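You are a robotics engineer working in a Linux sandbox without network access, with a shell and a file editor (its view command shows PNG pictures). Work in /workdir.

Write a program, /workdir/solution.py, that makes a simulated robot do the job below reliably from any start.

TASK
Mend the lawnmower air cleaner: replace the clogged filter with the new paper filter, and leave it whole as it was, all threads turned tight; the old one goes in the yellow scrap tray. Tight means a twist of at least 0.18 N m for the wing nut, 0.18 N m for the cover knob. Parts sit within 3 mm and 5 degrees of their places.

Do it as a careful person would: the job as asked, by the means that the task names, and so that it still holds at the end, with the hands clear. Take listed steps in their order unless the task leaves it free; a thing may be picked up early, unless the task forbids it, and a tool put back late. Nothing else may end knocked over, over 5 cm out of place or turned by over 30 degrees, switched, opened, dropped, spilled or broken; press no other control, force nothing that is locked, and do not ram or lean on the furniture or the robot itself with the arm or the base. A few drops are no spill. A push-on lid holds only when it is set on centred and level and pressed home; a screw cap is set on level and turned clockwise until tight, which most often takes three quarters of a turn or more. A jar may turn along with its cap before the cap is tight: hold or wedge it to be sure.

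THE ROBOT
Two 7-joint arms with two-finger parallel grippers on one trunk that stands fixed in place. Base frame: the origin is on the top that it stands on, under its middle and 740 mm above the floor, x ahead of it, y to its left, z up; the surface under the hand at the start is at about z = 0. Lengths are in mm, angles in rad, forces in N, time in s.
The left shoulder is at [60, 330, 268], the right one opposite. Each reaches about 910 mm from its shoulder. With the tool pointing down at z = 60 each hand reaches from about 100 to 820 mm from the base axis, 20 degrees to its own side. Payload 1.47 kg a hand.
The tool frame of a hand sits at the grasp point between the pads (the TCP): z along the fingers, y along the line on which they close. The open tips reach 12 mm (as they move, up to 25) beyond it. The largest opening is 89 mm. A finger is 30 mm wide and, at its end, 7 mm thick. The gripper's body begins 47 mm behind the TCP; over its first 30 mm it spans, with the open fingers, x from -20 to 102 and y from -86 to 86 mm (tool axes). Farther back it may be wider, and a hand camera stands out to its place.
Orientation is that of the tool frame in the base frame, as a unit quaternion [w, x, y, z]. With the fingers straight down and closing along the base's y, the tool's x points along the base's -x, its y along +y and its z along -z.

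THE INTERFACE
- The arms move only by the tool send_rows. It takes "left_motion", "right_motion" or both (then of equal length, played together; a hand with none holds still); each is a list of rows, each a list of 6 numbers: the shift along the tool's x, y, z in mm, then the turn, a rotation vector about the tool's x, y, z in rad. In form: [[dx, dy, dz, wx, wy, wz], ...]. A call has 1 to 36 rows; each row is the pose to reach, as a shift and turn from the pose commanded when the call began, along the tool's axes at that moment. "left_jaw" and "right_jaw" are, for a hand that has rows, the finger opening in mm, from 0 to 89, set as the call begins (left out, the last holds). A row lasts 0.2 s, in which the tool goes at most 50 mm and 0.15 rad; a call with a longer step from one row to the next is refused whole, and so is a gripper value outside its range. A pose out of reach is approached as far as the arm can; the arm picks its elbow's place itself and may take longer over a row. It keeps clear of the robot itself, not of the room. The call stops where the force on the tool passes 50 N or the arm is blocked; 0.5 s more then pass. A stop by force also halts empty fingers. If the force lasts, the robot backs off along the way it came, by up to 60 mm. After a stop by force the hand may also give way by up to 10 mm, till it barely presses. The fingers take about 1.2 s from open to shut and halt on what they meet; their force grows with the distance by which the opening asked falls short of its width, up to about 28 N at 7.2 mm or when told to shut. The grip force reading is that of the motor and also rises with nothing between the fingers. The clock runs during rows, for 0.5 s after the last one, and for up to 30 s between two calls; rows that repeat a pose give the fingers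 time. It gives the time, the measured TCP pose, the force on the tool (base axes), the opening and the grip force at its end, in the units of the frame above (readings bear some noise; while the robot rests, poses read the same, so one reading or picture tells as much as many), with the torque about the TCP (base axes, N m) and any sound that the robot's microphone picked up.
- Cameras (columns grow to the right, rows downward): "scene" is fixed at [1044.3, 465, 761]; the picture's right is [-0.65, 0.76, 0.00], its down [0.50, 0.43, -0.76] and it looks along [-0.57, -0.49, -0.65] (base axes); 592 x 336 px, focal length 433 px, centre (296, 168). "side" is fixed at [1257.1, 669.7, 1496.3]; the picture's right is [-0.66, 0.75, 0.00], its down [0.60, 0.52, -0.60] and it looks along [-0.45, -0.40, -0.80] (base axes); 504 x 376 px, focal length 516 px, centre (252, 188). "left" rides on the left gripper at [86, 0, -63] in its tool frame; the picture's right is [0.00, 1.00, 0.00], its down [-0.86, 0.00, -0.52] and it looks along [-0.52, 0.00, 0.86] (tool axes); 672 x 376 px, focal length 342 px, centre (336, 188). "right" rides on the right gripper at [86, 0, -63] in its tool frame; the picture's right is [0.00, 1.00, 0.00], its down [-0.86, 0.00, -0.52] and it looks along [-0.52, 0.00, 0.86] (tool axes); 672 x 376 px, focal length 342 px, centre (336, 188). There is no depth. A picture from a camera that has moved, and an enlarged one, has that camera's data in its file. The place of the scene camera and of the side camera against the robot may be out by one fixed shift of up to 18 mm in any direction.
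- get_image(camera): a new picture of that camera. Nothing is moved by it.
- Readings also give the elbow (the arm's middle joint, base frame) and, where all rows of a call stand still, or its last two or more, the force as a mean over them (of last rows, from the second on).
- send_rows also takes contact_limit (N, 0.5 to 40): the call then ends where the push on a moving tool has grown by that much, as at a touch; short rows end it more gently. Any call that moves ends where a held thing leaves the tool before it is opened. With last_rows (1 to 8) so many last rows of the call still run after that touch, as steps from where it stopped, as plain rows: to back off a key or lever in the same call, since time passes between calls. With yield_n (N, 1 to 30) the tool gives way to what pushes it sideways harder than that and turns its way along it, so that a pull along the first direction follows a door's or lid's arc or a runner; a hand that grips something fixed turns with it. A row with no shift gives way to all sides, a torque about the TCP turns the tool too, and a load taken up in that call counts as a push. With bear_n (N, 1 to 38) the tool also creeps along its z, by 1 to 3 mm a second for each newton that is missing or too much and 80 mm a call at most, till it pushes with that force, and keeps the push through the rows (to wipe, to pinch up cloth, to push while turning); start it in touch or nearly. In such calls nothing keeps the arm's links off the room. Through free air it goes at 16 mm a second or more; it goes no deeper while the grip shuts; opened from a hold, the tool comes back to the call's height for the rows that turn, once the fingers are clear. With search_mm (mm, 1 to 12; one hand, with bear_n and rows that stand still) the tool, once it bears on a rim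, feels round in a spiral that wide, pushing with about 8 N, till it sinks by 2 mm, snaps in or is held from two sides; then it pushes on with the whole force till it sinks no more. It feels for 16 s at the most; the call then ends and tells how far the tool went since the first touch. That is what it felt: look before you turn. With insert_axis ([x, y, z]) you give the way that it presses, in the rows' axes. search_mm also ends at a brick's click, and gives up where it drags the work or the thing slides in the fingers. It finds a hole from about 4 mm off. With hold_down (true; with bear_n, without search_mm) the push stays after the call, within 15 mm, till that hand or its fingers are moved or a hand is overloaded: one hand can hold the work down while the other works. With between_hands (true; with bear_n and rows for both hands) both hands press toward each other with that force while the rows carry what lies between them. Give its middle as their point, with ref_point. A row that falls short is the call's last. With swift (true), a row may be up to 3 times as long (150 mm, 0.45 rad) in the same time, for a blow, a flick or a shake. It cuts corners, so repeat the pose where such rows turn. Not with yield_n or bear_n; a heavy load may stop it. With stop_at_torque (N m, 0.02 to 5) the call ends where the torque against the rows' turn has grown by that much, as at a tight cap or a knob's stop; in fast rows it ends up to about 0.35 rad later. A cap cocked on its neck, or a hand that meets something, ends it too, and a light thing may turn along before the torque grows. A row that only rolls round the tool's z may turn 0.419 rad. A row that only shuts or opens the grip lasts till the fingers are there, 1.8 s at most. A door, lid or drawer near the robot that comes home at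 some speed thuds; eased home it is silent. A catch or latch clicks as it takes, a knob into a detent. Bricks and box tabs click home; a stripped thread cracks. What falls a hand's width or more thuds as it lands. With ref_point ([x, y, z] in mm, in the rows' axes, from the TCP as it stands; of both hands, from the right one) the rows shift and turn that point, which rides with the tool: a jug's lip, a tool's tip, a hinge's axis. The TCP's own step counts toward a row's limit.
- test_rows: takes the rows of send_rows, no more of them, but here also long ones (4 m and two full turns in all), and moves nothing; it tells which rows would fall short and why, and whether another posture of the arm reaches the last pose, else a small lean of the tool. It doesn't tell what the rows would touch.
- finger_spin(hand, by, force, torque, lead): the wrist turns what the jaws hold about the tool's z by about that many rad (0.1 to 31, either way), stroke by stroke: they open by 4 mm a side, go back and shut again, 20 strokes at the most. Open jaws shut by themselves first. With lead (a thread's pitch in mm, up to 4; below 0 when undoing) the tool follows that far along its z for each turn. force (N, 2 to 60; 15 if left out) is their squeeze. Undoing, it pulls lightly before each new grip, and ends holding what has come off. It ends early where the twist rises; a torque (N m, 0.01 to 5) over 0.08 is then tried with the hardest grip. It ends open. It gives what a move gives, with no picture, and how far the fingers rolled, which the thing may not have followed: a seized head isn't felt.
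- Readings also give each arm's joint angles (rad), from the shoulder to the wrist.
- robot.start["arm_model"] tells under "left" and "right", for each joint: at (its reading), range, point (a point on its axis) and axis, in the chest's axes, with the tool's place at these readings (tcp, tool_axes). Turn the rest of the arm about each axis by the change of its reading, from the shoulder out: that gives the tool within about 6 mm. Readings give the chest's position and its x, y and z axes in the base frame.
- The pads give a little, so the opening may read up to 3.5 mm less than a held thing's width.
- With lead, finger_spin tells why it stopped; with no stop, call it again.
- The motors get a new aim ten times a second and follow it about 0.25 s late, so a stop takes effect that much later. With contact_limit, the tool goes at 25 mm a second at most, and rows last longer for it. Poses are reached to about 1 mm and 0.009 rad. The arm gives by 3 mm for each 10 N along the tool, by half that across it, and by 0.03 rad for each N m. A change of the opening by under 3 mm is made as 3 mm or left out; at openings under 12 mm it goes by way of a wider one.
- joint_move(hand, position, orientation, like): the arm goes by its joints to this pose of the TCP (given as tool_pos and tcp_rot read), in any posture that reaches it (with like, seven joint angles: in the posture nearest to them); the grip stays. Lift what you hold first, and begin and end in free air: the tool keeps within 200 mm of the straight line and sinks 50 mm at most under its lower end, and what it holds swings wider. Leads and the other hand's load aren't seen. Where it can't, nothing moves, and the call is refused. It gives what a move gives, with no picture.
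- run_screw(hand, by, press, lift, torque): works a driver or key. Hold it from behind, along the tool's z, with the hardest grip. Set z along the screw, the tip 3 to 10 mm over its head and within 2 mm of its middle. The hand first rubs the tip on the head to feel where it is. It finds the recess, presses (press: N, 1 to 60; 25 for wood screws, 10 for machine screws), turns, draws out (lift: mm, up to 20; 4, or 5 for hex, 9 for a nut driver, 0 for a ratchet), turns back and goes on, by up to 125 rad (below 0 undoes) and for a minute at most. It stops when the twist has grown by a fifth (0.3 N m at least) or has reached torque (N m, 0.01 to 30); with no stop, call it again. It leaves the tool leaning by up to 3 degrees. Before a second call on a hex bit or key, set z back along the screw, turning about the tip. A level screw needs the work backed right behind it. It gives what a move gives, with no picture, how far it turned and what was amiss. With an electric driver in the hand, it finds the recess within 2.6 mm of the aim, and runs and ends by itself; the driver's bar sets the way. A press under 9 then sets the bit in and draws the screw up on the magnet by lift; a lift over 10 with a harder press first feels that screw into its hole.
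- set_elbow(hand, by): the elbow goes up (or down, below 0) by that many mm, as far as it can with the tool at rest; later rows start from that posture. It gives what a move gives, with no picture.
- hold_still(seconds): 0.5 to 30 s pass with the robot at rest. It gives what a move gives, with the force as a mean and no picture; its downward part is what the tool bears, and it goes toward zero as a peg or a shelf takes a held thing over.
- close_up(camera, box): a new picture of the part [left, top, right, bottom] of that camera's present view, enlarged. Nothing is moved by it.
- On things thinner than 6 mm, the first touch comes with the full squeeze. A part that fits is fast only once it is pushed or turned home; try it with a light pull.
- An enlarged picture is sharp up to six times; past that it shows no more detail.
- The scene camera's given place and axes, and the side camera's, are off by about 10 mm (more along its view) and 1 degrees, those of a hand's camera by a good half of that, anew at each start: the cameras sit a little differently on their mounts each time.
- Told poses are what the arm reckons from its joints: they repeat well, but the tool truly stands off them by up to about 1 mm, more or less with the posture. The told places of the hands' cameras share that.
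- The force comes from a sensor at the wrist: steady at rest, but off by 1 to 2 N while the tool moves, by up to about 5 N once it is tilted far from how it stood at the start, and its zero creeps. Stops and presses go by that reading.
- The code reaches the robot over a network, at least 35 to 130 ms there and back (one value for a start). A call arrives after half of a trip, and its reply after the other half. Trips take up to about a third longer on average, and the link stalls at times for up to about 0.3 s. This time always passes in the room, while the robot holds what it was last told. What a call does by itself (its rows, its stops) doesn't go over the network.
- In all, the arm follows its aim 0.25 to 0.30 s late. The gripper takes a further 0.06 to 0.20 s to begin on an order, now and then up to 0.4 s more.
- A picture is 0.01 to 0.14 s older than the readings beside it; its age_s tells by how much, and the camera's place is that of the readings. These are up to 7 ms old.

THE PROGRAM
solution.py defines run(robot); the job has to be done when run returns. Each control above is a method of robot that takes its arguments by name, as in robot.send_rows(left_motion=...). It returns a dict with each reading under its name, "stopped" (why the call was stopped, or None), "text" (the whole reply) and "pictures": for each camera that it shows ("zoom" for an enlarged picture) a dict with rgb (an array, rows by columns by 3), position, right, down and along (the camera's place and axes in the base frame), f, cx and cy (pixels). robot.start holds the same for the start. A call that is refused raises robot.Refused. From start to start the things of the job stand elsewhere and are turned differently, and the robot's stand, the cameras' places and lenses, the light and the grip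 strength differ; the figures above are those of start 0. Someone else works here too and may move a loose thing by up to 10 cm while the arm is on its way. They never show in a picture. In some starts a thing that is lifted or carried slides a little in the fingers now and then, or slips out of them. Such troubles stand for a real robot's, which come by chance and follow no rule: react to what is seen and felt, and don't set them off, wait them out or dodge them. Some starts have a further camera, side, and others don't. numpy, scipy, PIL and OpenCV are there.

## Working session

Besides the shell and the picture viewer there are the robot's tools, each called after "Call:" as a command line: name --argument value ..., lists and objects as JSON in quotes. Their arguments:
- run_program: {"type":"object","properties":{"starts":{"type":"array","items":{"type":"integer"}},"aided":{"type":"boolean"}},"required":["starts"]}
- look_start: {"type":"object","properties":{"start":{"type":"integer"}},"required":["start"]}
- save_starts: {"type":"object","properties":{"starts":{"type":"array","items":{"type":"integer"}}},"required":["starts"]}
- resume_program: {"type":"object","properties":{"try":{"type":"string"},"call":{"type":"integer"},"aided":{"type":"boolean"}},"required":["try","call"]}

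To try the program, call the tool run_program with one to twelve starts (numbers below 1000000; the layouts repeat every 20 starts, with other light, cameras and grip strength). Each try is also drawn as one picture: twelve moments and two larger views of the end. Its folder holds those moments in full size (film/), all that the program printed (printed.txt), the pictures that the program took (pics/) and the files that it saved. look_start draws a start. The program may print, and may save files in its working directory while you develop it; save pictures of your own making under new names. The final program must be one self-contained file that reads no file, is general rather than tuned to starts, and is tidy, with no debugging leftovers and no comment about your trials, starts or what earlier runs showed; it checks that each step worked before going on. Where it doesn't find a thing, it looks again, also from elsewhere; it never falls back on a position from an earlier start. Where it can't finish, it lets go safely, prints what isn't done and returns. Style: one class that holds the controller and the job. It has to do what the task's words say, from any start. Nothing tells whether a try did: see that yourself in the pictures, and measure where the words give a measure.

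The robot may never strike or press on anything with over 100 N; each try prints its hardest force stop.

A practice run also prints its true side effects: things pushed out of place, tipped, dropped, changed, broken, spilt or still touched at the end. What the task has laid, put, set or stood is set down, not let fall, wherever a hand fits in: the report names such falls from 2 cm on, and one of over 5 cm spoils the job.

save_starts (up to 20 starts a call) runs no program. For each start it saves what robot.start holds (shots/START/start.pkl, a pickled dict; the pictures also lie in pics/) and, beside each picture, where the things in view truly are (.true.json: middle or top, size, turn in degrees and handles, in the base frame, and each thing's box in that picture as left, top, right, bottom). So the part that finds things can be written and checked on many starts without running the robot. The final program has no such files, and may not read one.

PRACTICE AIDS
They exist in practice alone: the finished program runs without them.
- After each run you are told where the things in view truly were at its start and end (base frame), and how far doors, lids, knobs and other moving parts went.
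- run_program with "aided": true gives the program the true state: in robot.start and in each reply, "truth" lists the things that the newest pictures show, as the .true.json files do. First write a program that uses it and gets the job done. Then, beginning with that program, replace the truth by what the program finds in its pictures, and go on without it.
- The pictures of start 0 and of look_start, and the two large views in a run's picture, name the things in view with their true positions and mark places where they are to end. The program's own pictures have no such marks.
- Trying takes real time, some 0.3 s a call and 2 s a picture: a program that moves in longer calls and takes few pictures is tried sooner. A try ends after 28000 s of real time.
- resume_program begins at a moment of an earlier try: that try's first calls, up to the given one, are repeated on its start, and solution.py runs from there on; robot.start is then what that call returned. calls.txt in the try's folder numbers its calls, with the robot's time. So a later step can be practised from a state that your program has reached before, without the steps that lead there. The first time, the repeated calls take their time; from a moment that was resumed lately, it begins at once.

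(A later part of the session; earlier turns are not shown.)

```bash
cd /workdir && sed -n 660,1000p job2.py
```

```text
        cell = max(2.5, SIZES[name] / 16)
        grid = np.stack(np.meshgrid(np.arange(-150, 1000, cell), np.arange(-800, 800, cell), indexing="ij"), axis=-1)
        z = 10 if name == "carburettor" else 0.65 * CORNERS[name][:, 2].max()
        found = sum(np.maximum(0, self.from_above(view, view["maps"][SHAPES[name][0]], z, grid)) for view in views)
        spread = SIZES[name] / 4 / cell
        patches = cv2.GaussianBlur(found, (0, 0), spread) - cv2.GaussianBlur(found, (0, 0), 2.5 * spread)
        peaks = (patches == cv2.dilate(patches, np.ones((9, 9)))) & (patches > 0.01)
        if name != "leaflet":
            peaks &= self.wall_gap(grid) > -10
        return grid[peaks][np.argsort(-patches[peaks])]

    def seeds(self, name, spot):
        """Groups of like poses to try for a thing near a spot."""
        spots = spot + [(0, 0), (1, 0), (-1, 0), (0, 1), (0, -1)] * np.array(SIZES[name] / 5)
        floors, groups = np.zeros(5), []
        for below, half, height in (("carburettor", (95, 70), PLATE), ("tray", (70, 50), 4)):
            if name in PARTS and below in self.places:
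                pose = self.places[below]
                floors += height * (abs((spots - pose[:2]) @ turn(pose[2])[:2, :2]) < half).all(axis=1)
        for tip in [0] + PARTS[name]["tips"] if name in self.unsure else [self.places[name][3] if name in self.places else 0]:
            headings = np.arange(6).reshape(1, 6) * PI / 6
            if tip % PI:
                headings = np.arange(12).reshape(4, 3) * PI / 6
            elif name == "leaflet":
                headings = np.arctan2(spot[1], spot[0] - 200) + headings - 2.9
            elif name == "carburettor" and name in self.places:
                headings = self.places[name][2] + headings - PI / 3
            elif name in PARTS and name != "nut":
                headings = [[0]]
            groups += [[np.array([*xy, heading, tip, floor]) for xy in spots for heading in group] for group in headings for floor in np.unique(floors)]
        return groups

    def novelty(self, views, name, spot):
        """Below 0 where something of a part's colour was all along. The nut, which mirrors what is near it, gets credit for being new."""
        grid, z = spot[:2] + np.mgrid[-1:1:25j, -1:1:25j].T * PARTS[name]["radius"], PARTS[name]["height"] / 2
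        colour = SHAPES[name][0]
        now, before = (np.median([np.maximum(0, self.from_above(view, view["maps"][shade], z, grid)).mean() for view in group
                                  if self.from_above(view, view["seen"], z, grid).mean() > 0.5] or [0.05])
                       for group, shade in ((views, colour), (self.first_views, colour.replace("black", "grey"))))
        if name == "nut":  # it fills no more than a third of the square around it
            return np.clip(1.5 * min(now, 0.6 - now) - 3 * before, -0.3, 0.3)
        return np.clip(1.5 * now - 3 * before, -0.3, 0)

    def fits(self, views, name, groups, tries=1):
        """(likeness, edge fit, pose) of the best matches from groups of seeds."""
        matches = [found for seeds in groups for found in self.match(views, name, seeds, tries)]
        results = []
        for likeness, pose in sorted(matches, key=lambda found: -found[0])[:4 * len(views)]:
            novelty = self.novelty(views, name, pose) if name in PARTS else 0
            results.append((likeness / len(views) + novelty, *self.pinpoint(views, name, pose)))
        self.note(name, results)
        return results

    def best(self, results):
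        """The best of such fits, as (score, pose)."""
        return max(((likeness + 2 * edges, pose) for likeness, edges, pose in results), key=lambda result: result[0], default=(0, None))

    def detect(self, view, name):
        """The pose of a known thing in a view, or None: first where it was last seen, then anywhere."""
        views, last = [self.masked(view, name)], self.places[name]
        least = {"nut": (0.15, 0.22), "tray": (0.2, 0.08)}.get(name, (0.2, 0.17))
        headings = np.arange(6) * PI / 6 if name == "nut" and not last[3] else [0]
        there = [[last + [x, y, a, 0, 0] for x, y, _ in block((-0.1, 0, 0.1), (-0.1, 0, 0.1), [0]) * SIZES[name] for a in headings]]
        anywhere = [seeds for spot in self.blobs(views, name)[:8] for seeds in self.seeds(name, spot)]
        for groups in (there, anywhere):
            results = [fit for fit in self.fits(views, name, groups, 2) if fit[0] > least[0] and fit[1] > least[1]]
            if results:
                return self.best(results)[1]
        return None

    def shows_hole(self, views, pose):
        """Whether the knob's upper face has a dark spot in its middle."""
        foot, axes = self.frame("knob", pose)
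        face = foot + 18.5 * axes[:, 2]
        grid, depths = face[:2] + np.mgrid[-12:12.1:0.5, -12:12.1:0.5].T, []
        for view in views:
            light = np.log(self.from_above(view, view["rgb"][..., 1].copy(), face[2], grid) + 4)
            spot = cv2.GaussianBlur(light, (0, 0), 2)
            depths.append((cv2.morphologyEx(spot, cv2.MORPH_CLOSE, np.ones((17, 17))) - spot)[18:31, 18:31].max())
        self.note("hole", np.round(depths, 2))
        return max(depths) > 0.58

    def note(self, *what):
        pass

    def on_stud(self, name):
        """Look whether a part is on the stud: its pose there, or None."""
        views = [self.view_carburettor(roll) for roll in ((-0.8, 0.8) if name == "nut" else [0.0])]
        views = [self.masked(view, name, "carburettor") for view in views]
        seat = np.array([*self.places["carburettor"][:2], 0, 0, PARTS[name]["seat"]])
        if name == "nut":
            found = [self.refine(views, name, seat + (0, 0, heading, 0, height), 1)
                     for heading in np.arange(12) * PI / 12 for height in (0, 7)]
        else:
            poses = [seat + (0, 0, 0, 0, height) for height in range(0, 45, 4)]
            found = [(self.likeness(views[0], SHAPES[name][0], self.pieces(name, pose)), pose) for pose in poses]
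        score, pose = max(found, key=lambda result: result[0])
        self.note(name, [(-1, score, pose)])
        return pose if score > {"knob": 0.12, "nut": 0.21}.get(name, 0.28) else None

    def tour(self, near):
        """Yields views of the bench from one place after another, beginning above this one."""
        stops = []
        for hand in [self.hand] if self.held else HANDS:
            shoulder = self.shoulder[hand][:2]
            out = near[:2] - shoulder
            spots = [shoulder + out * np.clip(1, 300 / np.linalg.norm(out), 560 / np.linalg.norm(out))]
            spots += [shoulder + r * turn(a)[:2, 0] for r in (330, 560) for a in (-0.9, 0, 0.9)]
            stops += [(np.linalg.norm(spot - near[:2]) + 250 * (hand != self.hand), hand, at(spot, 320), roll)
                      for k, spot in enumerate(spots) for roll in ((1.6, -1.6) if k else (1.6, 0, -1.6))]
        for _, hand, p, roll in sorted(stops, key=lambda stop: stop[0]):
            R = self.axes(hand, p, roll)
            if self.strain(hand, p[None], R[None], 89)[0] < 3 and self.wall_gap(p) > 130 and abs(p[1]) < 600:
                self.use(hand)
                self.mind_wrist()
                if self.reaches(p, R, 0):
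                    self.hop(p, R, None if self.held else 89)
                    yield self.look()

    def find(self, name):
        """Look from elsewhere for a thing that isn't where it was."""
        for view in self.tour(self.places[name]):
            if self.locate(name, view) is not None:
                return
        raise RuntimeError(f"the {name} is nowhere to be seen")

    def locate(self, name, view=None):
        """Look for a thing from where the hand is, and note its pose."""
        pose = self.detect(view or self.look(), name)
        if pose is not None:
            self.places[name] = pose
        return pose

    def doubt(self, name):
        self.unsure.setdefault(name, self.aim[self.hand][0])

    def sightings(self, views, name, checked):
        """The (score, pose) of what looks like a lost part in each of these views, but for spots already checked."""
        found = []
        for view in (self.masked(view, name) for view in views):
            spots = [spot for spot in self.blobs([view], name) if np.linalg.norm(spot - self.unsure[name][:2]) < 450
                     and all(np.linalg.norm(spot - other) > 25 for other in checked) and self.novelty([view], name, spot) > -0.1]
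            found += [self.best(self.fits([view], name, self.seeds(name, spot))) for spot in spots[:5]]
        return found

    def look_around(self, name):
        """Views of a loose part from three sides that are open, as close as there is room."""
        target = at(self.places[name], self.places[name][4] + PARTS[name]["height"] / 2)
        self.use(min(HANDS, key=lambda hand: abs(self.radius(hand, target) - 420) + 200 * (hand != self.hand)))
        heading, slope, z = block(np.arange(24) * PI / 12, (0.3, 0.6, 0.95), (120, 160, 210, 270)).T
        R = np.array([turn(h) @ DOWN for h in heading])
        rays = slope[:, None] * R[..., 0] + UP
        P = target + rays * (z + 63 - target[2])[:, None] - R @ (86, 0, -63)
        cost = self.strain(self.hand, P, R, 89) + z / 100 + 2 * abs(slope - 0.6) + 5 * (z < target[2] + 100)
        sight = [self.gaps(target + rise * rays, R, np.zeros((1, 4)), self.columns(name))[1][:, 0] for rise in range(12, 160, 7)]
        cost += np.clip(14 - np.min(sight, axis=0), 0, 25) * 0.8
        views = []
        for _ in range(3):
            option = self.first_in_reach([(cost[i], P[i], R[i]) for i in np.argsort(cost)], 0)
            if option:
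                self.hop(*option[1:], 89)
                views.append(self.look())
                cost += 1.5 * (1 + R[..., 0] @ option[2][:, 0]) ** 2 + 3 * (R[..., 0] @ option[2][:, 0] > 0.9)
        return views

    def make_out(self, views, name, rough):
        """The pose of a part near a rough one, from close views; None if it isn't there."""
        views = [self.masked(view, name) for view in views]
        spots = [rough[:2]] + [spot for spot in self.blobs(views, name) if 8 < np.linalg.norm(spot - rough[:2]) < 40][:1]
        fits = self.fits(views, name, [seeds for spot in spots for seeds in self.seeds(name, spot)])
        score, pose = self.best(fit for fit in fits if fit[0] > 0.15)
        if score < 0.6:
            return None
        if name == "knob" and pose[3] < 1:
            pose += self.shows_hole(views, pose) * np.array([0, 0, PI, PI - 2 * pose[3], 0])
        elif name == "knob" and rough[3] and np.cos((pose - rough)[2]) < 0:  # on its side, its two faces look alike
            pose[2] += PI
        return pose

    def examine(self, name):
        """Find a part that may have fallen, on the stud or anywhere else, and tell how it lies."""
        checked = []
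        if name in self.places:
            sightings = [(1.0, self.places.pop(name))]
        else:
            self.stack = [part for part in self.stack if part != name]
            first = self.look()
            self.use(self.main)
            if self.on_stud(name) is not None:
                self.stack.append(name)
                del self.unsure[name]
                return
            sightings = self.sightings([first], name, checked)
        tour = self.tour(self.unsure[name])
        for bar in 0.3 + 0.55 * 0.85 ** np.arange(24):
            score, rough = max(sightings, key=lambda sighting: sighting[0], default=(0, None))
            if score < bar:
                sightings += self.sightings(itertools.islice(tour, 1), name, checked)
                continue
            self.places[name] = rough
            views = self.look_around(name)
            pose = self.make_out(views, name, rough) if views else None
            if pose is not None:
                self.places[name] = pose
                del self.unsure[name]
                return
            del self.places[name]
            checked.append(rough[:2])
            sightings = [other for other in sightings + self.sightings(views, name, checked) if np.linalg.norm((other[1] - rough)[:2]) > 25]
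        raise RuntimeError(f"the {name} is nowhere to be seen")

    def look_at_stud(self, z, roll, aside):
        """Take a picture from height z beside the stud, on whichever side has more room."""
        hand, p = self.hand, at(self.places["carburettor"], z)
        R = self.axes(hand, p, roll)
        P = p - 12 * R[:, 0] + np.outer((aside, -aside), R[:, 1])
        self.hop(P[np.argmin(self.strain(hand, P, np.array([R, R]), 89) + abs(self.radius(hand, P) - 420) / 100)], R)
        return self.look()

    def view_carburettor(self, roll=0.0):
        """Look at the carburettor from close by, past whatever is held, and note where its stud is."""
        hand = self.hand
        height, aside = (self.grip[0][2], PARTS[self.held]["radius"] + 35) if self.held else (35, 0)
        for trial in range(5):
            self.use(hand)
            view = self.look_at_stud(STUD_TOP + 25 + height, 1.0 - np.sign(roll) if trial % 2 else roll, aside)
            last, pose = self.places["carburettor"], self.detect(view, "carburettor")
            if pose is None:
                if trial % 2:
                    self.find("carburettor")
                continue
            moved = np.linalg.norm((pose - last)[:2])
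            self.places["carburettor"] = pose if moved > 1.2 else np.append(0.7 * last[:2] + 0.3 * pose[:2], pose[2:])
            if moved < 15:
                return view
        raise RuntimeError("the carburettor could not be located")

    def survey(self):
        """Find the things, choose the hand that works on the stud, and calibrate the hands' cameras."""
        views = [self.view(self.robot.start["pictures"][hand], hand) for hand in HANDS]
        for x, y, roll in ((270, 250, 1.9), (420, 200, 0.8), (250, 200, -0.8)):
            for self.hand, side in zip(HANDS, (1, -1)):
                p = np.array([x, side * y, 430.0])
                self.travel([p], self.axes(self.hand, p, -side * roll), 89)
            views += [self.view(self.order("get_image", camera=hand)["pictures"][hand], hand) for hand in HANDS]
            if self.place_all(views):
                break
        for name in ("carburettor", "tray", "new filter"):
            if name not in self.places:
                raise RuntimeError(f"the {name} is nowhere to be seen")

        def awkwardness(hand):
            stud, part, tray = (self.tilt_for(hand, p) for p in (at(self.places["carburettor"], 290), at(self.places["new filter"], 100),
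                                                                 self.tray_spot(hand) + 160 * UP))
            crowded = self.radius(OTHER[hand], self.places["carburettor"]) < 265
            return (1000 * (stud != 0) + 700 * crowded + 300 * (part != 0) + (300 if tray is None else 200 * tray)
                    + 0.3 * abs(self.radius(hand, self.places["carburettor"]) - 420))

        self.main = min(HANDS, key=awkwardness)
        self.hand = other = OTHER[self.main]
        self.use(self.main)
        close = self.calibrate()
        self.tell_ends(close)
        self.refine([self.masked(view, "carburettor") for view in views if view["hand"] == other],
                    "carburettor", self.places["carburettor"], 0.001, calibrate=True)
        self.place_all(views, ("leaflet", "tray", "new filter"))
        self.first_views = [self.masked(view) for view in views + close]
        self.wood = sum(self.from_above(view, view["maps"]["wood"], 0, BENCH) for view in self.first_views)

    def place_all(self, views, names=("leaflet", "carburettor", "tray", "new filter")):
        """Place things roughly from several wide views; returns whether all were seen."""
        for name in names:
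            masked = [self.masked(view, name) for view in views]
            seeds = [seed for spot in self.blobs(masked, name)[:6] for seed in self.seeds(name, spot)[0]]
            seeds += [self.places[name]] if name in self.places else []
            matches = self.match(masked, name, seeds, 20 if name == "leaflet" else 8)
            self.note(name, [(m[0], sum(o[0] > m[0] - 0.1 for o in matches), m[1]) for m in matches[:1]])
            if matches and matches[0][0] > (0.25 if name in PARTS else 0.55):
                self.places[name] = matches[0][1]
                if name == "leaflet":
                    self.place_wall([self.masked(view) for view in views])
        return all(name in self.places for name in names)

    def place_wall(self, views):
        """The wall is behind the leaflet, on the straight line at which the bench ends."""
        pose, lines = self.places["leaflet"], []
        along, behind = np.meshgrid(np.arange(-800, 800, 10.0), np.arange(110, 210, 2.0))
        clear = [cv2.erode(view["seen"], np.ones((19, 19))) for view in views]
        for R in map(turn, pose[2] + np.arange(-0.26, 0.26, 0.01)):
            grid, darkening = pose[:2] + np.stack([along, behind], axis=-1) @ R[:2, :2].T, 0
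            for view, seen in zip(views, clear):
                light = np.log(self.from_above(view, view["rgb"], 0, grid)[..., 1] + 4)
                valid = cv2.erode(self.from_above(view, seen, 0, grid), np.ones((9, 3)))[2:-2]
                darkening = darkening + (np.clip(light[:-4] - light[4:] - 0.15, 0, 0.5) * valid).sum(axis=1)
            lines.append((darkening.max(), R[:2, 1], pose[:2] @ R[:2, 1] + behind[2 + darkening.argmax(), 0]))
        self.wall = max(lines, key=lambda line: line[0])[1:]
        self.note("wall", self.wall)

    def calibrate(self):
        """View the carburettor from four sides and solve for its stud and the camera's mount together."""
        for _ in range(3):
            views = [self.look_at_stud(*place) for place in ((240, 1.8, 0), (235, 0.6, 45), (295, -0.6, 70), (235, -1.8, 30))]
            masked = [self.masked(view, "carburettor") for view in views]
            _, pose = self.refine(masked, "carburettor", self.places["carburettor"], calibrate=True)
            checks = [self.refine([view], "carburettor", pose) for view in masked]
            self.note("calibration", [(0, *check) for check in checks])
            if all(edges > 0.15 and np.linalg.norm((own - pose)[:2]) < 1.5 for edges, own in checks):
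                self.places["carburettor"] = pose
                return views
            self.mount[self.hand] = np.zeros(6)
            self.place_all(views[-1:], ["carburettor"])
        raise RuntimeError("the camera could not be calibrated")

    def tell_ends(self, views):
        """Point the carburettor's heading at the end of its plate that bears the bright barrel."""
        pose = self.places["carburettor"]
        barrel = (block(np.arange(46, 70, 2), np.arange(-10, 11, 2), [0]) @ turn(pose[2]).T)[None, :, :2]
        ahead, behind = (sum(np.maximum(0, self.from_above(view, view["maps"]["grey"], 55, pose[:2] + end * barrel)).sum()
                             for view in views) for end in (1, -1))
        pose[2] += PI * (behind > ahead)

    # ---- Handling

    def pinches(self, name, pose, wanted):
        """Yields (cost, position, orientation, width, whether it is the grip wanted, foot, axes) for a part at this pose.

        The hand may lean about the line on which its jaws close, and take the part with the middle or an edge of its pads.
        """
        foot, axes = self.frame(name, pose)
        for k, (lines, height, width) in enumerate(GRIPS[name]):
            for y, lean in itertools.product(lines @ axes.T, {wanted, -0.75, -0.55, -0.3, 0, 0.3, 0.6, 0.95, 1.15}):
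                if abs(y[2]) > 0.5:
                    continue
                y = y * (1, 1, name != "nut")
                R = turn(np.arctan2(-y[0], y[1])) @ cv2.Rodrigues(np.arcsin(y[2]) * np.eye(3)[0])[0] @ turn(0, PI + lean)
                (x_up, y_up, z_up), (across, _, along) = R[2].round(6), axes[:, 2] @ R
                neck = name == "cover" and k == 0
                if z_up > -0.4 or neck and along > 0.01:
                    continue
                pinch = foot + axes[:, 2] * (64 - 12 * along + 15 * abs(across) if neck else height)
                tilt = np.arctan2(across, -along)
```

```bash
cd /workdir && sed -n 1000,1345p job2.py; cat dbg2.py; cat har2.py; cat ed.py
```

```text
                tilt = np.arctan2(across, -along)
                left_over = np.arccos(min(1, np.hypot(across, along)) * np.cos(tilt - np.clip(tilt, -0.62, 1.05)))
                for edge in [0] if neck else (0, 10, -10):
                    true = k == 0 and not pose[3] and lean == wanted and not edge
                    room = pinch[2] - pose[4] - (CLEAR if true else 1.2) - 15 * abs(x_up) - edge * x_up - abs(y_up) * (width / 2 + 17)
                    depth = min(12 if width < 60 else 20, room / -z_up)
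                    if depth > 1.6:
                        cost = 4 * (not true) + 0.5 * k + 3 * abs(y_up) + 0.15 * abs(edge) + 0.3 * max(0, 8 - depth)
                        cost += 5 * left_over + 4 * (left_over > TOPPLE)
                        yield cost, pinch - R @ (edge, 0, FINGER - depth), R, width, true, foot, axes

    def grasps(self, hand, name, pose, wanted):
        """(cost, position, orientation, opening, whether it is the grip wanted, foot, axes) for this hand, best first."""
        cost, P, R, widths, *rest = map(np.array, zip(*self.pinches(name, pose, wanted)))
        cost += max(0, self.regrips - 2) * np.random.default_rng(self.regrips).uniform(0.5, 1.5, len(cost)) * ~rest[0]
        if name in self.released:
            cost -= 0.3 * (np.einsum("nij,ij->n", R, self.released[name]) > 2.98)
        options = []
        for width in np.unique(widths):
            these = np.flatnonzero(widths == width)
            for opening in {min(89, width + 20), width + 9}:
                total = cost[these] + 0.25 * (width + 20 - opening) + self.strain(hand, P[these], R[these], opening, name)
                options += [(value, P[i], R[i], opening, *(column[i] for column in rest)) for value, i in zip(total, these)]
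        return sorted(options, key=lambda option: option[0])

    def first_in_reach(self, options, back):
        """The first of these (cost, position, orientation, ...) that the arm can get to from `back` mm short of it, or None."""
        self.mind_wrist()
        for _ in range(20):
            if not options or options[0][0] > 70:
                break
            p, R = options[0][1:3]
            if self.reaches(p, R, back):
                return options[0]
            self.missed.append((p, R))
            options = [option for option in options if np.linalg.norm(option[1] - p) > 60 or (option[2] * R).sum() < 2.92]
        self.go_home()
        return None

    def shut(self, name, foot, axes, true=True):
        width, part = self.jaws(0), PARTS[name]
        if abs(width - part["width"]) > 3 if true else width < 8:
            self.doubt(name)
            raise RuntimeError(f"the grip missed the {name}")
        p, R = self.tool(self.hand)
        foot, axes = R.T @ (foot - p), R.T @ axes
        foot[1] = -axes[1, 2] * part["height"] / 2
        self.held, self.grip, self.width, self.true_grip = name, (foot, axes), width, true

    def pick(self, name, wanted, just_examined):
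        """Pick up a part that is not screwed on, looking once more just before the hand goes in."""
        hand, on_stud = self.hand, name in self.stack
        for _ in range(6):
            pose = self.on_stud(name) if on_stud else self.places[name]
            if pose is None:
                return self.doubt(name)
            option = self.first_in_reach(self.grasps(hand, name, pose, wanted), 45)
            if option is None:
                raise RuntimeError(f"no way of reaching the {name} was found")
            _, p, R, opening, true, foot, axes = option
            self.hop(p - 45 * R[:, 2], R, opening)
            self.released[name] = R
            now = pose if on_stud or just_examined and not true else self.locate(name)
            if now is None and not just_examined:
                return self.doubt(name)
            if now is None:
                now, true = pose, False
            turned = 0 if self.round(name, now) else abs(wrap(2 * (now - pose)[2])) / 2
            if np.linalg.norm((now - pose)[[0, 1, 4]]) < 4.5 and turned < 0.12:
                break
        else:
            true = False
        p, foot = p + at(now - pose, 0), foot + at(now - pose, 0)
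        self.travel([p - 45 * R[:, 2]])
        self.missed.append((p, R))
        if self.slide(p, 6, 3) and np.linalg.norm(self.aim[hand][0] - p) > (2 if true else 12):
            if not on_stud:
                self.doubt(name)
            raise RuntimeError(f"the fingers touched something on the way to the {name}")
        self.shut(name, foot, axes, true)
        self.lift(on_stud)

    def lift(self, off_stud):
        """Draw the gripped part out: gently until it is known to be free, then straight off the stud or back the way the hand came."""
        name, (p, R) = self.held, self.aim[self.hand]
        out = UP if off_stud else -R[:, 2]
        if all(self.slide(p + 10 * out, 8) for _ in range(1 if off_stud else 2)):
            self.held = None
            self.doubt(name)
            raise RuntimeError(f"the {name} is stuck")
        self.stack = [part for part in self.stack if part != name]
        self.places.pop(name, None)
        self.missed = []
        if off_stud:
            self.travel([at(p, max(p[2] + 10, STUD_TOP + 16 + np.linalg.norm(self.grip[0])))], step=13)
        elif out[2] < 0.99:
            self.travel([p + 45 * out], step=13)

    def set_down(self, spots):
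        """Set the held part down on the best of these (cost, place) pairs, as near upright as the grip allows."""
        name, part, (foot, axes) = self.held, PARTS[self.held], self.grip
        hull = foot + CORNERS[name] @ axes.T
        outline = np.vstack([hull, block((-15, 15), [0], [26 - 13 * (self.width / 89) ** 3])])
        tilt, upright, found = np.arctan2(axes[0, 2], -axes[2, 2]), axes[2, 2] < -0.81, []
        for lean in [tilt] if upright else {np.clip(tilt, -0.62, 1.3), -0.55, -0.4, 0, 0.6, 0.8, 0.95, 1.05, 1.2}:
            for R in (turn(heading, PI + lean) for heading in np.arange(24) * PI / 12):
                reach = at(R @ (foot + axes[:, 2] * part["height"] / 2), (outline @ R[2]).min())
                left_over = np.arccos(min(1, R[2] @ axes[:, 2]))
                found += [(spot - reach, R, extra + 8 * left_over + 4 * (left_over > TOPPLE), spot) for extra, spot in spots]
        P, R, extra, places = map(np.array, zip(*found))
        opening = min(89, max(part["opening"], self.width + 14))
        cost = self.strain(self.hand, P, R, opening, name) + extra
        options = [(cost[i], P[i], R[i], places[i]) for i in np.argsort(cost)]
        option = self.first_in_reach(options, 20) if options[0][2][2, 2] > -0.99 else options[0]
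        if option is None:
            raise RuntimeError(f"no way of setting the {name} down was found")
        _, p, R, spot = option
        self.hop(p + 20 * UP, R)
        if not self.slide(p - 14 * UP, 3, 1.5) or self.aim[self.hand][0][2] > p[2] + 12:
            self.wood[np.linalg.norm(BENCH - spot[:2], axis=2) < 30] = -1
            raise RuntimeError(f"the {name} found no footing")
        self.jaws(opening)
        self.held, self.released[name] = None, R
        x, y, _ = R @ axes[:, 0 if upright else 2]
        self.places[name] = np.array([*spot[:2], np.arctan2(y, x), PI / 2 * (R[2] @ axes[:, 2] < 0.7), spot[2]])
        self.travel([self.aim[self.hand][0] + 3 * UP - 75 * R[:, 2]], step=25)
        if not upright or name in self.unsure or self.locate(name) is None:
            self.unsure[name] = spot

    def unscrew(self, name):
        """Turn a threaded part off stroke by stroke, trying after each whether it lifts."""
        part, hand = PARTS[name], self.hand
        pose = self.on_stud(name)
        if pose is None:
            return self.doubt(name)
        stud, start, end = self.places["carburettor"], 2.3, -2.3
        if name == "nut":
            start, end = wrap(2 * (self.azimuth(hand, stud) - pose[2] - PI / 2 - 0.8)) / 2 + 0.8, -PI / 2
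        z = part["seat"] + CLEAR + FINGER
        self.travel([at(stud, STUD_TOP + 40)], self.axes(hand, at(stud, z), start), part["opening"])
        unloaded = self.state[hand + "_wrist_force"][2]
        if self.slide(at(stud, z), 6):
            raise RuntimeError(f"the fingers touched something on the way to the {name}")
        for stroke in range(30):
            self.shut(name, at(stud, z - CLEAR - FINGER), self.aim[hand][1] @ DOWN @ turn(PI / 2))
            z += part["pitch"] * (start - end) / (2 * PI)
            poses = self.twist(z, end, 0.38 if stroke else 0.2)
            stop = self.play(poses + [(poses[-1][0] + 2 * UP, poses[-1][1])] * 3)
            if stop:
                raise RuntimeError(stop)
            if self.state[hand + "_mean force"][2] - unloaded > -1.8 and not self.slide(at(stud, z + 9), 5):
                return self.lift(True)
            start, self.held = -end, None
            self.play([(at(stud, z), self.aim[hand][1])] * 3 + self.twist(z, start), part["opening"])
        raise RuntimeError(f"the {name} does not come off its thread")

    def put_on_stud(self, roll):
        """Lower the held part over the stud, feeling for the hole if it stops early."""
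        name, part, hand = self.held, PARTS[self.held], self.hand
        self.view_carburettor(roll)
        if abs(self.state[hand + "_gripper_width"] - part["width"]) > 3:
            raise RuntimeError(f"the {name} has shifted in the fingers")
        R = self.axes(hand, at(self.places["carburettor"], 0), roll)
        seated = at(self.places["carburettor"], part["seat"] + part["rest"]) - R @ self.grip[0]
        above = at(seated, STUD_TOP + 9 + self.grip[0][2])
        self.travel([at(above, self.aim[hand][0][2]), above], R)
        for _ in range(3):
            self.slide(seated - 7 * UP, 4)
            if self.aim[hand][0][2] < seated[2] + 2.5:
                break
            self.play([self.aim[hand]] * 2, bear_n=6, search_mm=5)
            self.aim[hand] = self.tool(hand)
            if self.aim[hand][0][2] < seated[2] + 6.5:
                break
        self.note("rests", self.aim[hand][0] - seated)
        if not -4 < self.aim[hand][0][2] - seated[2] < 6.5:
            raise RuntimeError(f"the {name} did not go down onto its seat")
        self.stack.append(name)

    def screw(self):
        """Start the held part on its thread, run it down stroke by stroke and tighten it."""
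        part, hand = PARTS[self.held], self.hand
        winged = self.held == "nut"
        end, home = PI / 2 if winged else 2.2, part["seat"] + CLEAR + FINGER
        self.play(self.twist(self.aim[hand][0][2], end, 0.3), bear_n=4)
        if not self.slide(self.aim[hand][0] + 9 * UP, 5, 2):
            raise RuntimeError(f"the {self.stack.pop()} did not catch its thread")
        z = home + 5.5 * part["pitch"]
        for _ in range(30):
            roll = self.roll(hand, *self.aim[hand])
            start = roll - PI * np.floor((roll + 2.4) / PI) if winged else -end
            self.play([self.aim[hand]] * 3 + self.twist(z, start), part["opening"])
            unloaded, torques = self.state[hand + "_ft_torque"][2], [0, 0]
            if abs(self.jaws(0) - part["width"]) > 3:
                raise RuntimeError(f"the grip missed the {self.held}")
            z = max(z - part["pitch"] * (end - start) / (2 * PI), home)
            if not self.play(self.twist(z, end, 0.3), stop_at_torque=0.13):
                continue
            if z > home + 1.5 * part["pitch"]:
                raise RuntimeError(f"the {self.held} binds before it is down")
            while self.roll(hand, *self.aim[hand]) < 2.6:
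                if self.play(self.twist(z, self.roll(hand, *self.aim[hand]) + 0.05)):
                    break
                torques.append(self.state[hand + "_ft_torque"][2] - unloaded)
                if np.mean(torques[-3:]) > TIGHT:  # single readings chatter
                    return self.note("tight", np.round(torques[-3:], 2))
        raise RuntimeError(f"the {self.held} does not get tight")

    def recover(self):
        """After a mishap: set down what is still held, or else let go and back away."""
        name, hand = self.held, self.hand
        if name and name not in self.stack:
            self.doubt(name)
            self.width = self.jaws(0)
            if self.width > 8:
                if np.linalg.norm(self.aim[hand][0][:2] - self.places["carburettor"][:2]) < 30:
                    self.lift(True)
                return self.set_down(self.free_spots(name, {hand, self.main}))
            self.places.pop(name, None)
            self.order("hold_still", seconds=4)
        self.held = None
        if self.squeezing:
            self.jaws(max(46, min(89, self.state[hand + "_gripper_width"] + 16)))
        p, R = self.aim[hand]
        if p[2] < 215:
            self.play([(p - back * R[:, 2], R) for back in range(10, 70, 10)], contact_limit=10)

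    # ---- The job

    def fetch(self, name, hand, tilt=0.0):
        """Get a part upright into this hand with this tilt, by way of the bench and the other hand if need be."""
        for self.regrips in range(10):
            doubtful = sorted(self.unsure)
            for part in doubtful:
                self.examine(part)
            if name in self.stack:
                self.use(self.main)
            else:
                self.use(min(HANDS, key=lambda h: self.grasps(h, name, self.places[name], tilt)[0][0] + 6 * (h != hand) + (h != self.hand)))
            if name in self.stack and "pitch" in PARTS[name]:
                self.unscrew(name)
            else:
                self.pick(name, tilt if self.hand == hand else 0.0, name in doubtful)
            if self.held:
                if self.hand == hand and self.true_grip:
                    return
                self.set_down(self.free_spots(name, {hand, self.hand}))
        raise RuntimeError(f"the {name} could not be taken properly")

    def remove(self, name):
        self.fetch(name, self.main)
        self.set_down(self.free_spots(name, [self.main]))

    def tray_spot(self, hand):
        """The tray's middle, or a little beside it if that is too near the hand's own shoulder."""
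        tray = self.places["tray"]
        shifts = block(np.arange(-32, 33, 4), (-8, -4, 0, 4, 8), [4]) @ turn(tray[2]).T
        spots = at(tray, 0) + shifts
        return spots[np.argmin(np.linalg.norm(shifts, axis=1) + 5 * np.maximum(0, 208 - self.radius(hand, spots)))]

    def scrap(self, name):
        tilts = {hand: self.tilt_for(hand, self.tray_spot(hand) + 160 * UP) for hand in (self.main, OTHER[self.main])}
        hand = next((hand for hand in tilts if tilts[hand] is not None), None)
        if hand is None:
            raise RuntimeError("the tray is out of reach")
        self.fetch(name, hand, tilts[hand])
        p = self.tray_spot(hand) + 140 * UP
        self.hop(p, self.axes(hand, p, 0.0, turn(self.azimuth(hand, p), -tilts[hand]) @ -UP))
        if self.locate("tray") is None:
            self.find("tray")
        self.set_down([(0, self.tray_spot(hand))])
        if name in self.unsure:
            self.examine(name)
        tray, pose = self.places["tray"], self.places[name]
        if (abs((pose - tray)[:2] @ turn(tray[2])[:2, :2]) > (50, 30)).any():
            raise RuntimeError(f"the {name} is not in the tray")

    def fit(self, name):
        part = PARTS[name]
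        if name in self.unsure and name not in self.places:
            self.examine(name)
        if name in self.stack:
            self.remove(name)
        self.fetch(name, self.main)
        self.put_on_stud(-2.2 if "pitch" in part else 0.0)
        if "pitch" in part:
            self.screw()
        self.jaws(part["opening"])
        self.held = None
        self.travel([at(self.aim[self.hand][0], STUD_TOP + 60)])
        if "pitch" not in part:
            pose = self.on_stud(name)
            if pose is None or pose[4] > part["seat"] + 4:
                raise RuntimeError(f"the {name} is not seen on its seat")

    def finish(self):
        if self.held:
            self.recover()
        p = self.aim[self.hand][0]
        self.travel([at(p, max(p[2], 290))], jaw=89)

    def let_go(self):
        """Lower what is held until it bears on something, and leave it there."""
        p = self.aim[self.hand][0]
        self.slide(at(p, 20), 3)
        self.jaws(PARTS[self.held]["opening"])
        self.held = None
        self.slide(at(p, max(p[2], STUD_TOP + 60)), 10)

    def attempt(self, step, *arguments):
        for trial in range(10):
            try:
                if trial:
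                    self.recover()
                return step(*arguments)
            except (RuntimeError, self.robot.Refused) as error:
                trouble = str(error)
                print(f"Trouble: {trouble}.")
        raise RuntimeError(trouble)

    def run(self):
        steps = [("find the things", self.survey)]
        steps += [(f"take off the {name}", self.remove, name) for name in ("knob", "cover", "nut")]
        steps += [("put the old filter in the tray", self.scrap, "old filter")]
        steps += [(f"fit the {name}", self.fit, name) for name in ("new filter", "nut", "cover", "knob")]
        try:
            while steps:
                self.attempt(*steps[0][1:])
                steps.pop(0)
            print("The new filter is fitted, both threads are tight and the old filter is in the tray.")
        except RuntimeError:
            print("Not done: " + ", ".join(step[0] for step in steps) + ".")
        try:
            self.attempt(self.finish)
        except RuntimeError:
            print("The hand could not be put away.")
            if self.held:
                with contextlib.suppress(RuntimeError, self.robot.Refused):
                    self.let_go()


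def run(robot):
    Job(robot).run()


import pickle, traceback, time
NAMES={'knob':'cover knob','cover':'air filter cover','nut':'wing nut','old filter':'clogged filter','new filter':'paper filter','carburettor':'mower carburettor','tray':'yellow scrap tray','leaflet':'leaflet'}
SKIP=('play','order','run','<module>','_run_module_as_main','_run_code','attempt','f','wrapped')
QUIET=False
class Spy:
    def __init__(s,robot):
        s.r=robot; s.start=robot.start; s.Refused=robot.Refused; s.truth={}; s.n=0; s.f=open('trace.txt','w'); s.job=None; s.pics=[]; s.last={}; s.t=0
        s.take(robot.start)
        for k,p in robot.start['pictures'].items(): s.keep('start '+k,p,robot.start)
    def keep(s,tag,p,state):
        q=dict(p); q['rgb']=cv2.imencode('.png',p['rgb'])[1]; j=s.job
        s.pics.append(dict(tag=tag,n=s.n,pic=q,truth=dict(s.truth),now=list(s.now),held=j and j.held,hand=j and j.hand,state={k:v for k,v in state.items() if k not in ('pictures','truth','text')},
             job=j and {k:pickle.loads(pickle.dumps(getattr(j,k))) for k in ('mount','main','hand','stack','places','unsure','held','grip','aim','wall')}))
    def take(s,r):
        s.now={}
        for t in r.get('truth') or []:
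            for k,v in NAMES.items():
                if t['name']==v and ('centre' in t or k not in s.now):
                    s.now[k]=s.truth[k]=t
    def __getattr__(s,name):
        def f(**k):
            j=s.job; h=j.hand
            fr=[x.name for x in traceback.extract_stack()[:-1] if x.name not in SKIP][-4:]
            try: r=getattr(s.r,name)(**k)
            except s.Refused as e:
                print('REFUSED',name,'/'.join(fr),e,file=s.f,flush=True); raise
            s.n+=1; s.t=r.get('time',s.t); s.take(r)
            if name in ('get_image','close_up'):
                for c,p in r['pictures'].items(): s.keep('/'.join(fr),p,{**j.state,**r})
            if h+'_tool_pos' in r:
                p=np.array(r[h+'_tool_pos']); w,x,y,z=r[h+'_tcp_rot']; R=Rotation.from_quat([x,y,z,w]).as_matrix()
                inh=''
                if j.held in s.now:
                    t=s.now[j.held]; inh=f" in-hand {np.round(R.T@(np.array(t['centre'])-p),0)} tilt {t['tilt']} yaw {t['yaw']}"
                    q=R.T@(np.array(t['centre'])-p); old=s.last.get('inhand')
                    if old and old[0]==j.held and name=='send_rows' and j.held not in j.stack and abs(q-old[1]).max()>2.2 and not QUIET: print('   SLID',j.held,np.round(old[1]),np.round(q),'w',r[h+'_gripper_width'],'call',s.n,r['time'],'/'.join(fr))
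                    s.last['inhand']=(j.held,q)
                elif not j.held: s.last['inhand']=None
                print(s.n,r.get('time'),name,h[0],'/'.join(fr),p,'lean',round(float(np.arccos(np.clip(-R[2,2],-1,1))),2),'q',np.round(r[h+'_joint angles'][4:],1),'elb',np.round(r[h+'_elbow']),'F',r[h+'_wrist_force'],'Tz',r[h+'_ft_torque'][2],'w',r[h+'_gripper_width'],j.held,inh,(r['stopped'] or '')[:150],[l for l in r['text'].split('\n') if not l.startswith(('time','left_','right_','chest','left j','right j','stopped','hardest','stops so'))] or '',file=s.f,flush=True)
            else: print(s.n,name,'/'.join(fr),r.get('text','')[:200],file=s.f,flush=True)
            for k_,t in s.now.items():
                c=np.array(t.get('centre',t.get('top')))
                if k_ in s.last and k_!=j.held and np.linalg.norm((c-s.last[k_])[:2])>4 and k_!=getattr(s,'was',None): QUIET or print('   MOVED',k_,s.last[k_],'->',c,t.get('tilt'),'call',s.n,'/'.join(fr)); print('   MOVED',k_,s.last[k_],c,file=s.f)
                s.last[k_]=c
            s.was=j.held
            return r
        return f
class Watched(Job):
    def note(s,what,x):
        if isinstance(x,list):
            t=s.robot.truth.get({'calibration':'carburettor','nut on stud':'nut'}.get(what,what))
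            c=np.array(t.get('centre',t.get('top')))[:2] if t else np.zeros(2)
            x=' | '.join(f"{a:.2f} {b:.2f} d{np.round(p[:2]-c,1)} h{np.degrees(p[2]):.0f}/{t and t['yaw']} tip{p[3]:.1f} z{p[4]:.0f}" for a,b,p in x)
        print('   NOTE',what,x,file=s.robot.f,flush=True)
    def attempt(s,step,*a):
        print('STEP',step.__name__,a,file=s.robot.f,flush=True)
        def wrapped(*b):
            try: return step(*b)
            except (RuntimeError,s.robot.Refused) as e:
                print('  at call',s.robot.n,'/'.join(x.name for x in traceback.extract_tb(e.__traceback__) if x.name not in SKIP),end=' '); print('TROUBLE',e,file=s.robot.f,flush=True); raise
        return Job.attempt(s,wrapped,*a)
    def recover(s):
        try: return Job.recover(s)
        except (RuntimeError,s.robot.Refused) as e:
            print('  at call',s.robot.n,'/'.join(x.name for x in traceback.extract_tb(e.__traceback__) if x.name not in SKIP),end=' '); print('TROUBLE',e,file=s.robot.f,flush=True); raise
def run(robot):
    spy=Spy(robot); job=Watched(spy); spy.job=job; t0=time.process_time()
    try: job.run()
    except Exception as e:
        print('CRASH',spy.n,repr(e)[:200],[(x.name,x.lineno) for x in traceback.extract_tb(e.__traceback__)])
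    print('main',job.main,'calls',spy.n,'sim',spy.t,'cpu',round(time.process_time()-t0))
    pickle.dump(spy.pics,open('pics.pkl','wb'))

CAP=1000; DROPS=4; CHANCE={'knob':0.4,'nut':0.4,'cover':0.25,'old filter':0.3,'new filter':0.35}; SEED=0
class Dropper(Watched):
    left=DROPS; rng=None
    def order(s,c,**k):
        if s.robot.n>CAP: raise KeyError('cap')
        return Watched.order(s,c,**k)
    def examine(s,name):
        n=s.robot.n; Watched.examine(s,name); t=s.robot.truth[name]; p=s.places.get(name)
        if p is None: print(f" [stud {t['centre'][2]:.0f} t{t['tilt']}]",end=''); return
        d=np.linalg.norm(p[:2]-t['centre'][:2]); ok=abs(abs(np.degrees(p[3]))-t['tilt'])<15 and d<4; c=s.places['carburettor']
        print(f" {t['tilt']}"+('P' if p[4]>8 else '')+(f"<{s.robot.n-n}>" if s.robot.n-n>30 else '')+('' if ok else f"(!est {np.degrees(p[3]):.0f} d{d:.0f} c{s.robot.n})"),end='')
    def play(s,poses,jaw=None,**limits):
        s.rng=s.rng or np.random.default_rng(SEED+int(abs(s.state['right_tool_pos'][0]*10)))
        fr=[x.name for x in traceback.extract_stack()]
        if s.held and s.held not in s.stack and s.true_grip and s.left and 'hop' in fr and fr[-2]=='travel' and 'recover' not in fr and len(poses)>3:
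            near=[i for i,(p,R) in enumerate(poses[:-1]) if p[2]>150 and np.linalg.norm((p[:2]-s.places['carburettor'][:2]))<150]
            if near and s.rng.random()<CHANCE[s.held]:
                k=max(0,s.rng.choice(near)-2); s.left-=1; name=s.held
                if k: Watched.play(s,poses[:k])
                Watched.play(s,poses[k:k+5],min(89,s.width+20)); print(f"\n c{s.robot.n} {name}:",end='')
                raise Slip('slip')
        return Watched.play(s,poses,jaw,**limits)
    def attempt(s,step,*a):
        print('STEP',step.__name__,a,file=s.robot.f,flush=True)
        for trial in range(10):
            try:
                if trial: Job.recover(s)
                return step(*a)
            except (RuntimeError,s.robot.Refused) as e:
                print('TROUBLE',e,file=s.robot.f,flush=True); trouble=str(e)
                if not isinstance(e,Slip): print(f" {{c{s.robot.n} {trouble[:48]}}}",end='')
        raise RuntimeError(trouble)
class Slip(RuntimeError): pass
def run(robot):
    spy=Spy(robot); job=Dropper(spy); spy.job=job; t0=time.process_time()
    try: job.run()
    except Exception as e:
        print('CRASH',spy.n,repr(e)[:200],[(x.name,x.lineno) for x in traceback.extract_tb(e.__traceback__)][-4:])
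    print('main',job.main,'calls',spy.n,'sim',spy.t,'cpu',round(time.process_time()-t0))
    pickle.dump(spy.pics,open('pics.pkl','wb'))
QUIET=True
import re
class Ed:
    def __init__(s,f='job2.py'): s.f=f; s.t=open(f).read()
    def rep(s,a,b):
        assert s.t.count(a)==1,(s.t.count(a),a); s.t=s.t.replace(a,b)
    def meth(s,name,body):
        m=re.search(r'    def '+name+r'\(.*?(?=\n\n    def |\n\n    # ----|\n\n\ndef )',s.t,re.S); assert m,name
        s.t=s.t[:m.start()]+body.strip('\n')+s.t[m.end():]
    def save(s): open(s.f,'w').write(s.t)
```

```bash
cd /workdir && cat t_cl.py; echo ------; cat o_ex.py; echo ------; cat t_fp.py; echo -----; cat crop.py; echo ----; cat mkres.py res.py x6.py; cat tr.sh; ls runs | tail -20
```

```text
from o_ex import *
for r,ns in (('050_start207',(69,71,74,77)),('050_start213',(108,110)),('050_start209',range(660,675)),('050_start209',range(798,812)),('050_start209',range(879,890))):
    d,j=prep(r); j.note=lambda w,x: print('    ',[(round(a,2),round(b,2),np.round(p[:2]-e['truth']['carburettor']['centre'][:2],1)) for a,b,p in x])
    for e in d:
        if e['n'] in ns and e['job'] and ('look_at_stud' in e['tag'] or 'find' in e['tag']):
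            back(j,e); print(r,e['n'],j.stack,list(j.unsure)); j.detect(viewof(j,e),'carburettor')
------
from crop import *
import sys,time,os
def prep(r):
    d=ds.load(r); j=mk(int(r.split('start')[1]))
    es=[e for e in d if 'calibrate' in e['tag']][-4:]
    k=[i for i,e in enumerate(d) if e is es[-1]][0]
    restore(j,d[k+1]); j.unsure={}; j.held=None
    views=survey_views(j,d); close=[viewof(j,e) for e in es]; j.tell_ends(close)
    j.first_views=[j.masked(v) for v in views+close]; j.heading=j.places['carburettor'][2]
    return d,j
def back(j,e):
    restore(j,e); c=j.places['carburettor']; c[2]+=PI*(np.cos(c[2]-j.heading)<0)
    if isinstance(j.unsure,set): j.unsure={n:j.aim[j.hand][0] for n in j.unsure}
def run(r,only=None):
    d,j=prep(r); notes=[]
    j.note=lambda *a: notes.append(a)
    groups=[]
    for k,e in enumerate(d):
        if not(e['job'] and 'look_around' in e['tag']): continue
        if groups and groups[-1][0]==k-1 and len(groups[-1][1])<3 and e['n']-groups[-1][1][-1]['n']<12: groups[-1][0]=k; groups[-1][1].append(e)
        else: groups.append([k,[e]])
    done=[]
    for _,g in groups:
        name=sorted(g[0]['job']['unsure'])[0]; t=g[-1]['truth'][name]
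        if only and name not in only: continue
        views=[]
        for e in g: back(j,e); views.append(viewof(j,e))
        rough=j.places[name]; off=np.linalg.norm(rough[:2]-t['centre'][:2])
        key=(name,t['tilt'],t['yaw'],tuple(np.round(rough[:2]/20)))
        if key in done: continue
        done.append(key)
        t0=time.time(); p=j.make_out(views,name,rough); res=[n for n in notes if n[0]==name][-1][1]
        print(r,g[-1]['n'],len(g),name,f'off{off:.0f}',t['tilt'],t['yaw'],'->',None if p is None else f"{np.degrees(p[3]):.0f} {np.degrees(p[2]):.0f} {np.round(p[:2]-t['centre'][:2],1)} z{p[4]:.0f}",' | '.join(f"{a+2*b:.2f}={a:.2f} {b:.2f} t{q[3]:.1f}" for a,b,q in sorted(res,key=lambda x:-x[0]-2*x[1])[:2]),round(time.time()-t0),flush=True)
if __name__=='__main__':
    for r in sys.argv[1:]: run(r,os.environ.get("ONLY"))
------
from o_ex import *
run,name,lo,hi=sys.argv[1],sys.argv[2],int(sys.argv[3]),int(sys.argv[4])
d,j=prep(run); ims=[]; out=[]
for e in d:
    if not e['job'] or not lo<=e['n']<=hi or 'look_at_stud' in e['tag']: continue
    back(j,e); j.places.pop(name,None); v=viewof(j,e)
    for s,p in j.sightings([v],name,[]):
        if s>float(sys.argv[5]): out.append((s,e['n'],p,v,e))
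out.sort(key=lambda o:-o[0]); kept=[]
for s,n,p,v,e in out:
    if any(np.linalg.norm(p[:2]-q[:2])<20 for q in kept): continue
    kept.append(p)
    px,dep=j.project(v,np.array([at(p,p[4]+9)])); h=int(130*v['f']/dep[0]/2); im=cv2.getRectSubPix(e['pic']['rgb'],(2*h,2*h),tuple(map(float,px[0])))
    im=cv2.resize(im,(216,216),interpolation=cv2.INTER_CUBIC); cv2.putText(im,f"{n} {s:.2f} {p[:2].round()}",(3,14),0,0.45,(0,255,255),1,cv2.LINE_AA); cv2.circle(im,(108,108),30,(0,255,255),1); ims.append(im)
grid(ims[:18],6,gamma=0.6)
-----
from o_wall import *
def crops(run,name,ns,half=60,size=224):
    d=ds.load(run); j=mk(int(run.split('start')[1])); out=[]
    for e in d:
        if (ns(e) if callable(ns) else e['n'] in ns) and e['job'] and name in e['truth']:
            restore(j,e); v=viewof(j,e); t=e['truth'][name]; px,dep=j.project(v,np.array([t['centre']]))
            h=int(half*v['f']/dep[0]/2); im=cv2.getRectSubPix(e['pic']['rgb'],(2*h,2*h),tuple(map(float,px[0])))
            im=cv2.resize(im,(size,size),interpolation=cv2.INTER_CUBIC); cv2.putText(im,f"{run[9:]}/{e['n']} t{t['tilt']}",(3,14),0,0.45,(0,255,255),1,cv2.LINE_AA); out.append(im)
    return out
def grid(ims,cols=6,out='v.png',gamma=1.0):
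    ims=ims+[0*ims[0]]*(-len(ims)%cols); m=np.vstack([np.hstack(ims[i:i+cols]) for i in range(0,len(ims),cols)])
    cv2.imwrite(out,(255*(m/255.)**gamma).astype('u1')[...,::-1])
----
# mkres.py RUN N : dump the job's state at picture call N to res.pkl (for resume experiments)
from o_ex import *
run,n=sys.argv[1],int(sys.argv[2]); d,j=prep(run); e=[e for e in d if e['n']==n][-1]; back(j,e)
fv=[dict(v,rgb=v['rgb'].astype('u1'),maps={k:m for k,m in v['maps'].items() if k in('red','grey','black','wood')}) for v in j.first_views]
S={k:getattr(j,k) for k in ('mount','main','hand','stack','places','unsure','held','grip','aim','wall')}
S.update(first_views=fv,wood=sum(j.from_above(v,v['maps']['wood'],0,BENCH) for v in fv))
start={k:v for k,v in j.robot.start.items() if k not in('pictures','truth')}; start.update(e['state'])
pickle.dump((start,S,e['truth']),open('res.pkl','wb')); print(e['tag'],j.unsure,{k:np.round(p,1) for k,p in j.places.items()})

def resumed(robot,cls):
    start,S,truth=pickle.load(open('/workdir/res.pkl','rb'))
    class R:
        Refused=robot.Refused
        def __getattr__(s,k): return getattr(robot,k)
    r=R(); r.start={**start,**robot.start,'pictures':{}}
    spy=Spy(r); spy.truth.update(truth); job=cls(spy); spy.job=job
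    for k,v in S.items(): setattr(job,k,v)
    return spy,job
def guarded(spy,job,f):
    t0=time.process_time()
    try: f()
    except Exception as e: print('CRASH',spy.n,repr(e)[:200],[(x.name,x.lineno) for x in traceback.extract_tb(e.__traceback__)][-4:])
    print('calls',spy.n,'sim',spy.t,'cpu',round(time.process_time()-t0)); pickle.dump(spy.pics,open('pics.pkl','wb'))

def run(robot):
    spy,j=resumed(robot,Dropper); j.left=0
    def f():
        j.attempt(j.remove,'knob'); j.look(); print(spy.truth['knob']['centre'],spy.truth['knob']['tilt'],spy.truth['carburettor']['centre'])
    guarded(spy,j,f)
#!/bin/bash
# tr.sh RUN from to [width]
awk -v a=$2 -v b=$3 '{if($1 ~ /^[0-9]+$/) n=$1} n>=a&&n<=b' runs/$1/trace.txt | sed -e "s/elb \[[^]]*\]//" -e "s/send_rows //" -e 's/hop\/travel/hop/' -e 's/stopped in row/row/' -e 's/  */ /g' | cut -c1-${4:-260}
038_start139
038_start148
038_start152
038_start3
038_start8
039_start108
040_start108
041_start108
042_start108
043_start108
044_start108
045_start108
046_start108
047_start108
048_start108
049_start108
050_start201
050_start207
050_start209
050_start213
```

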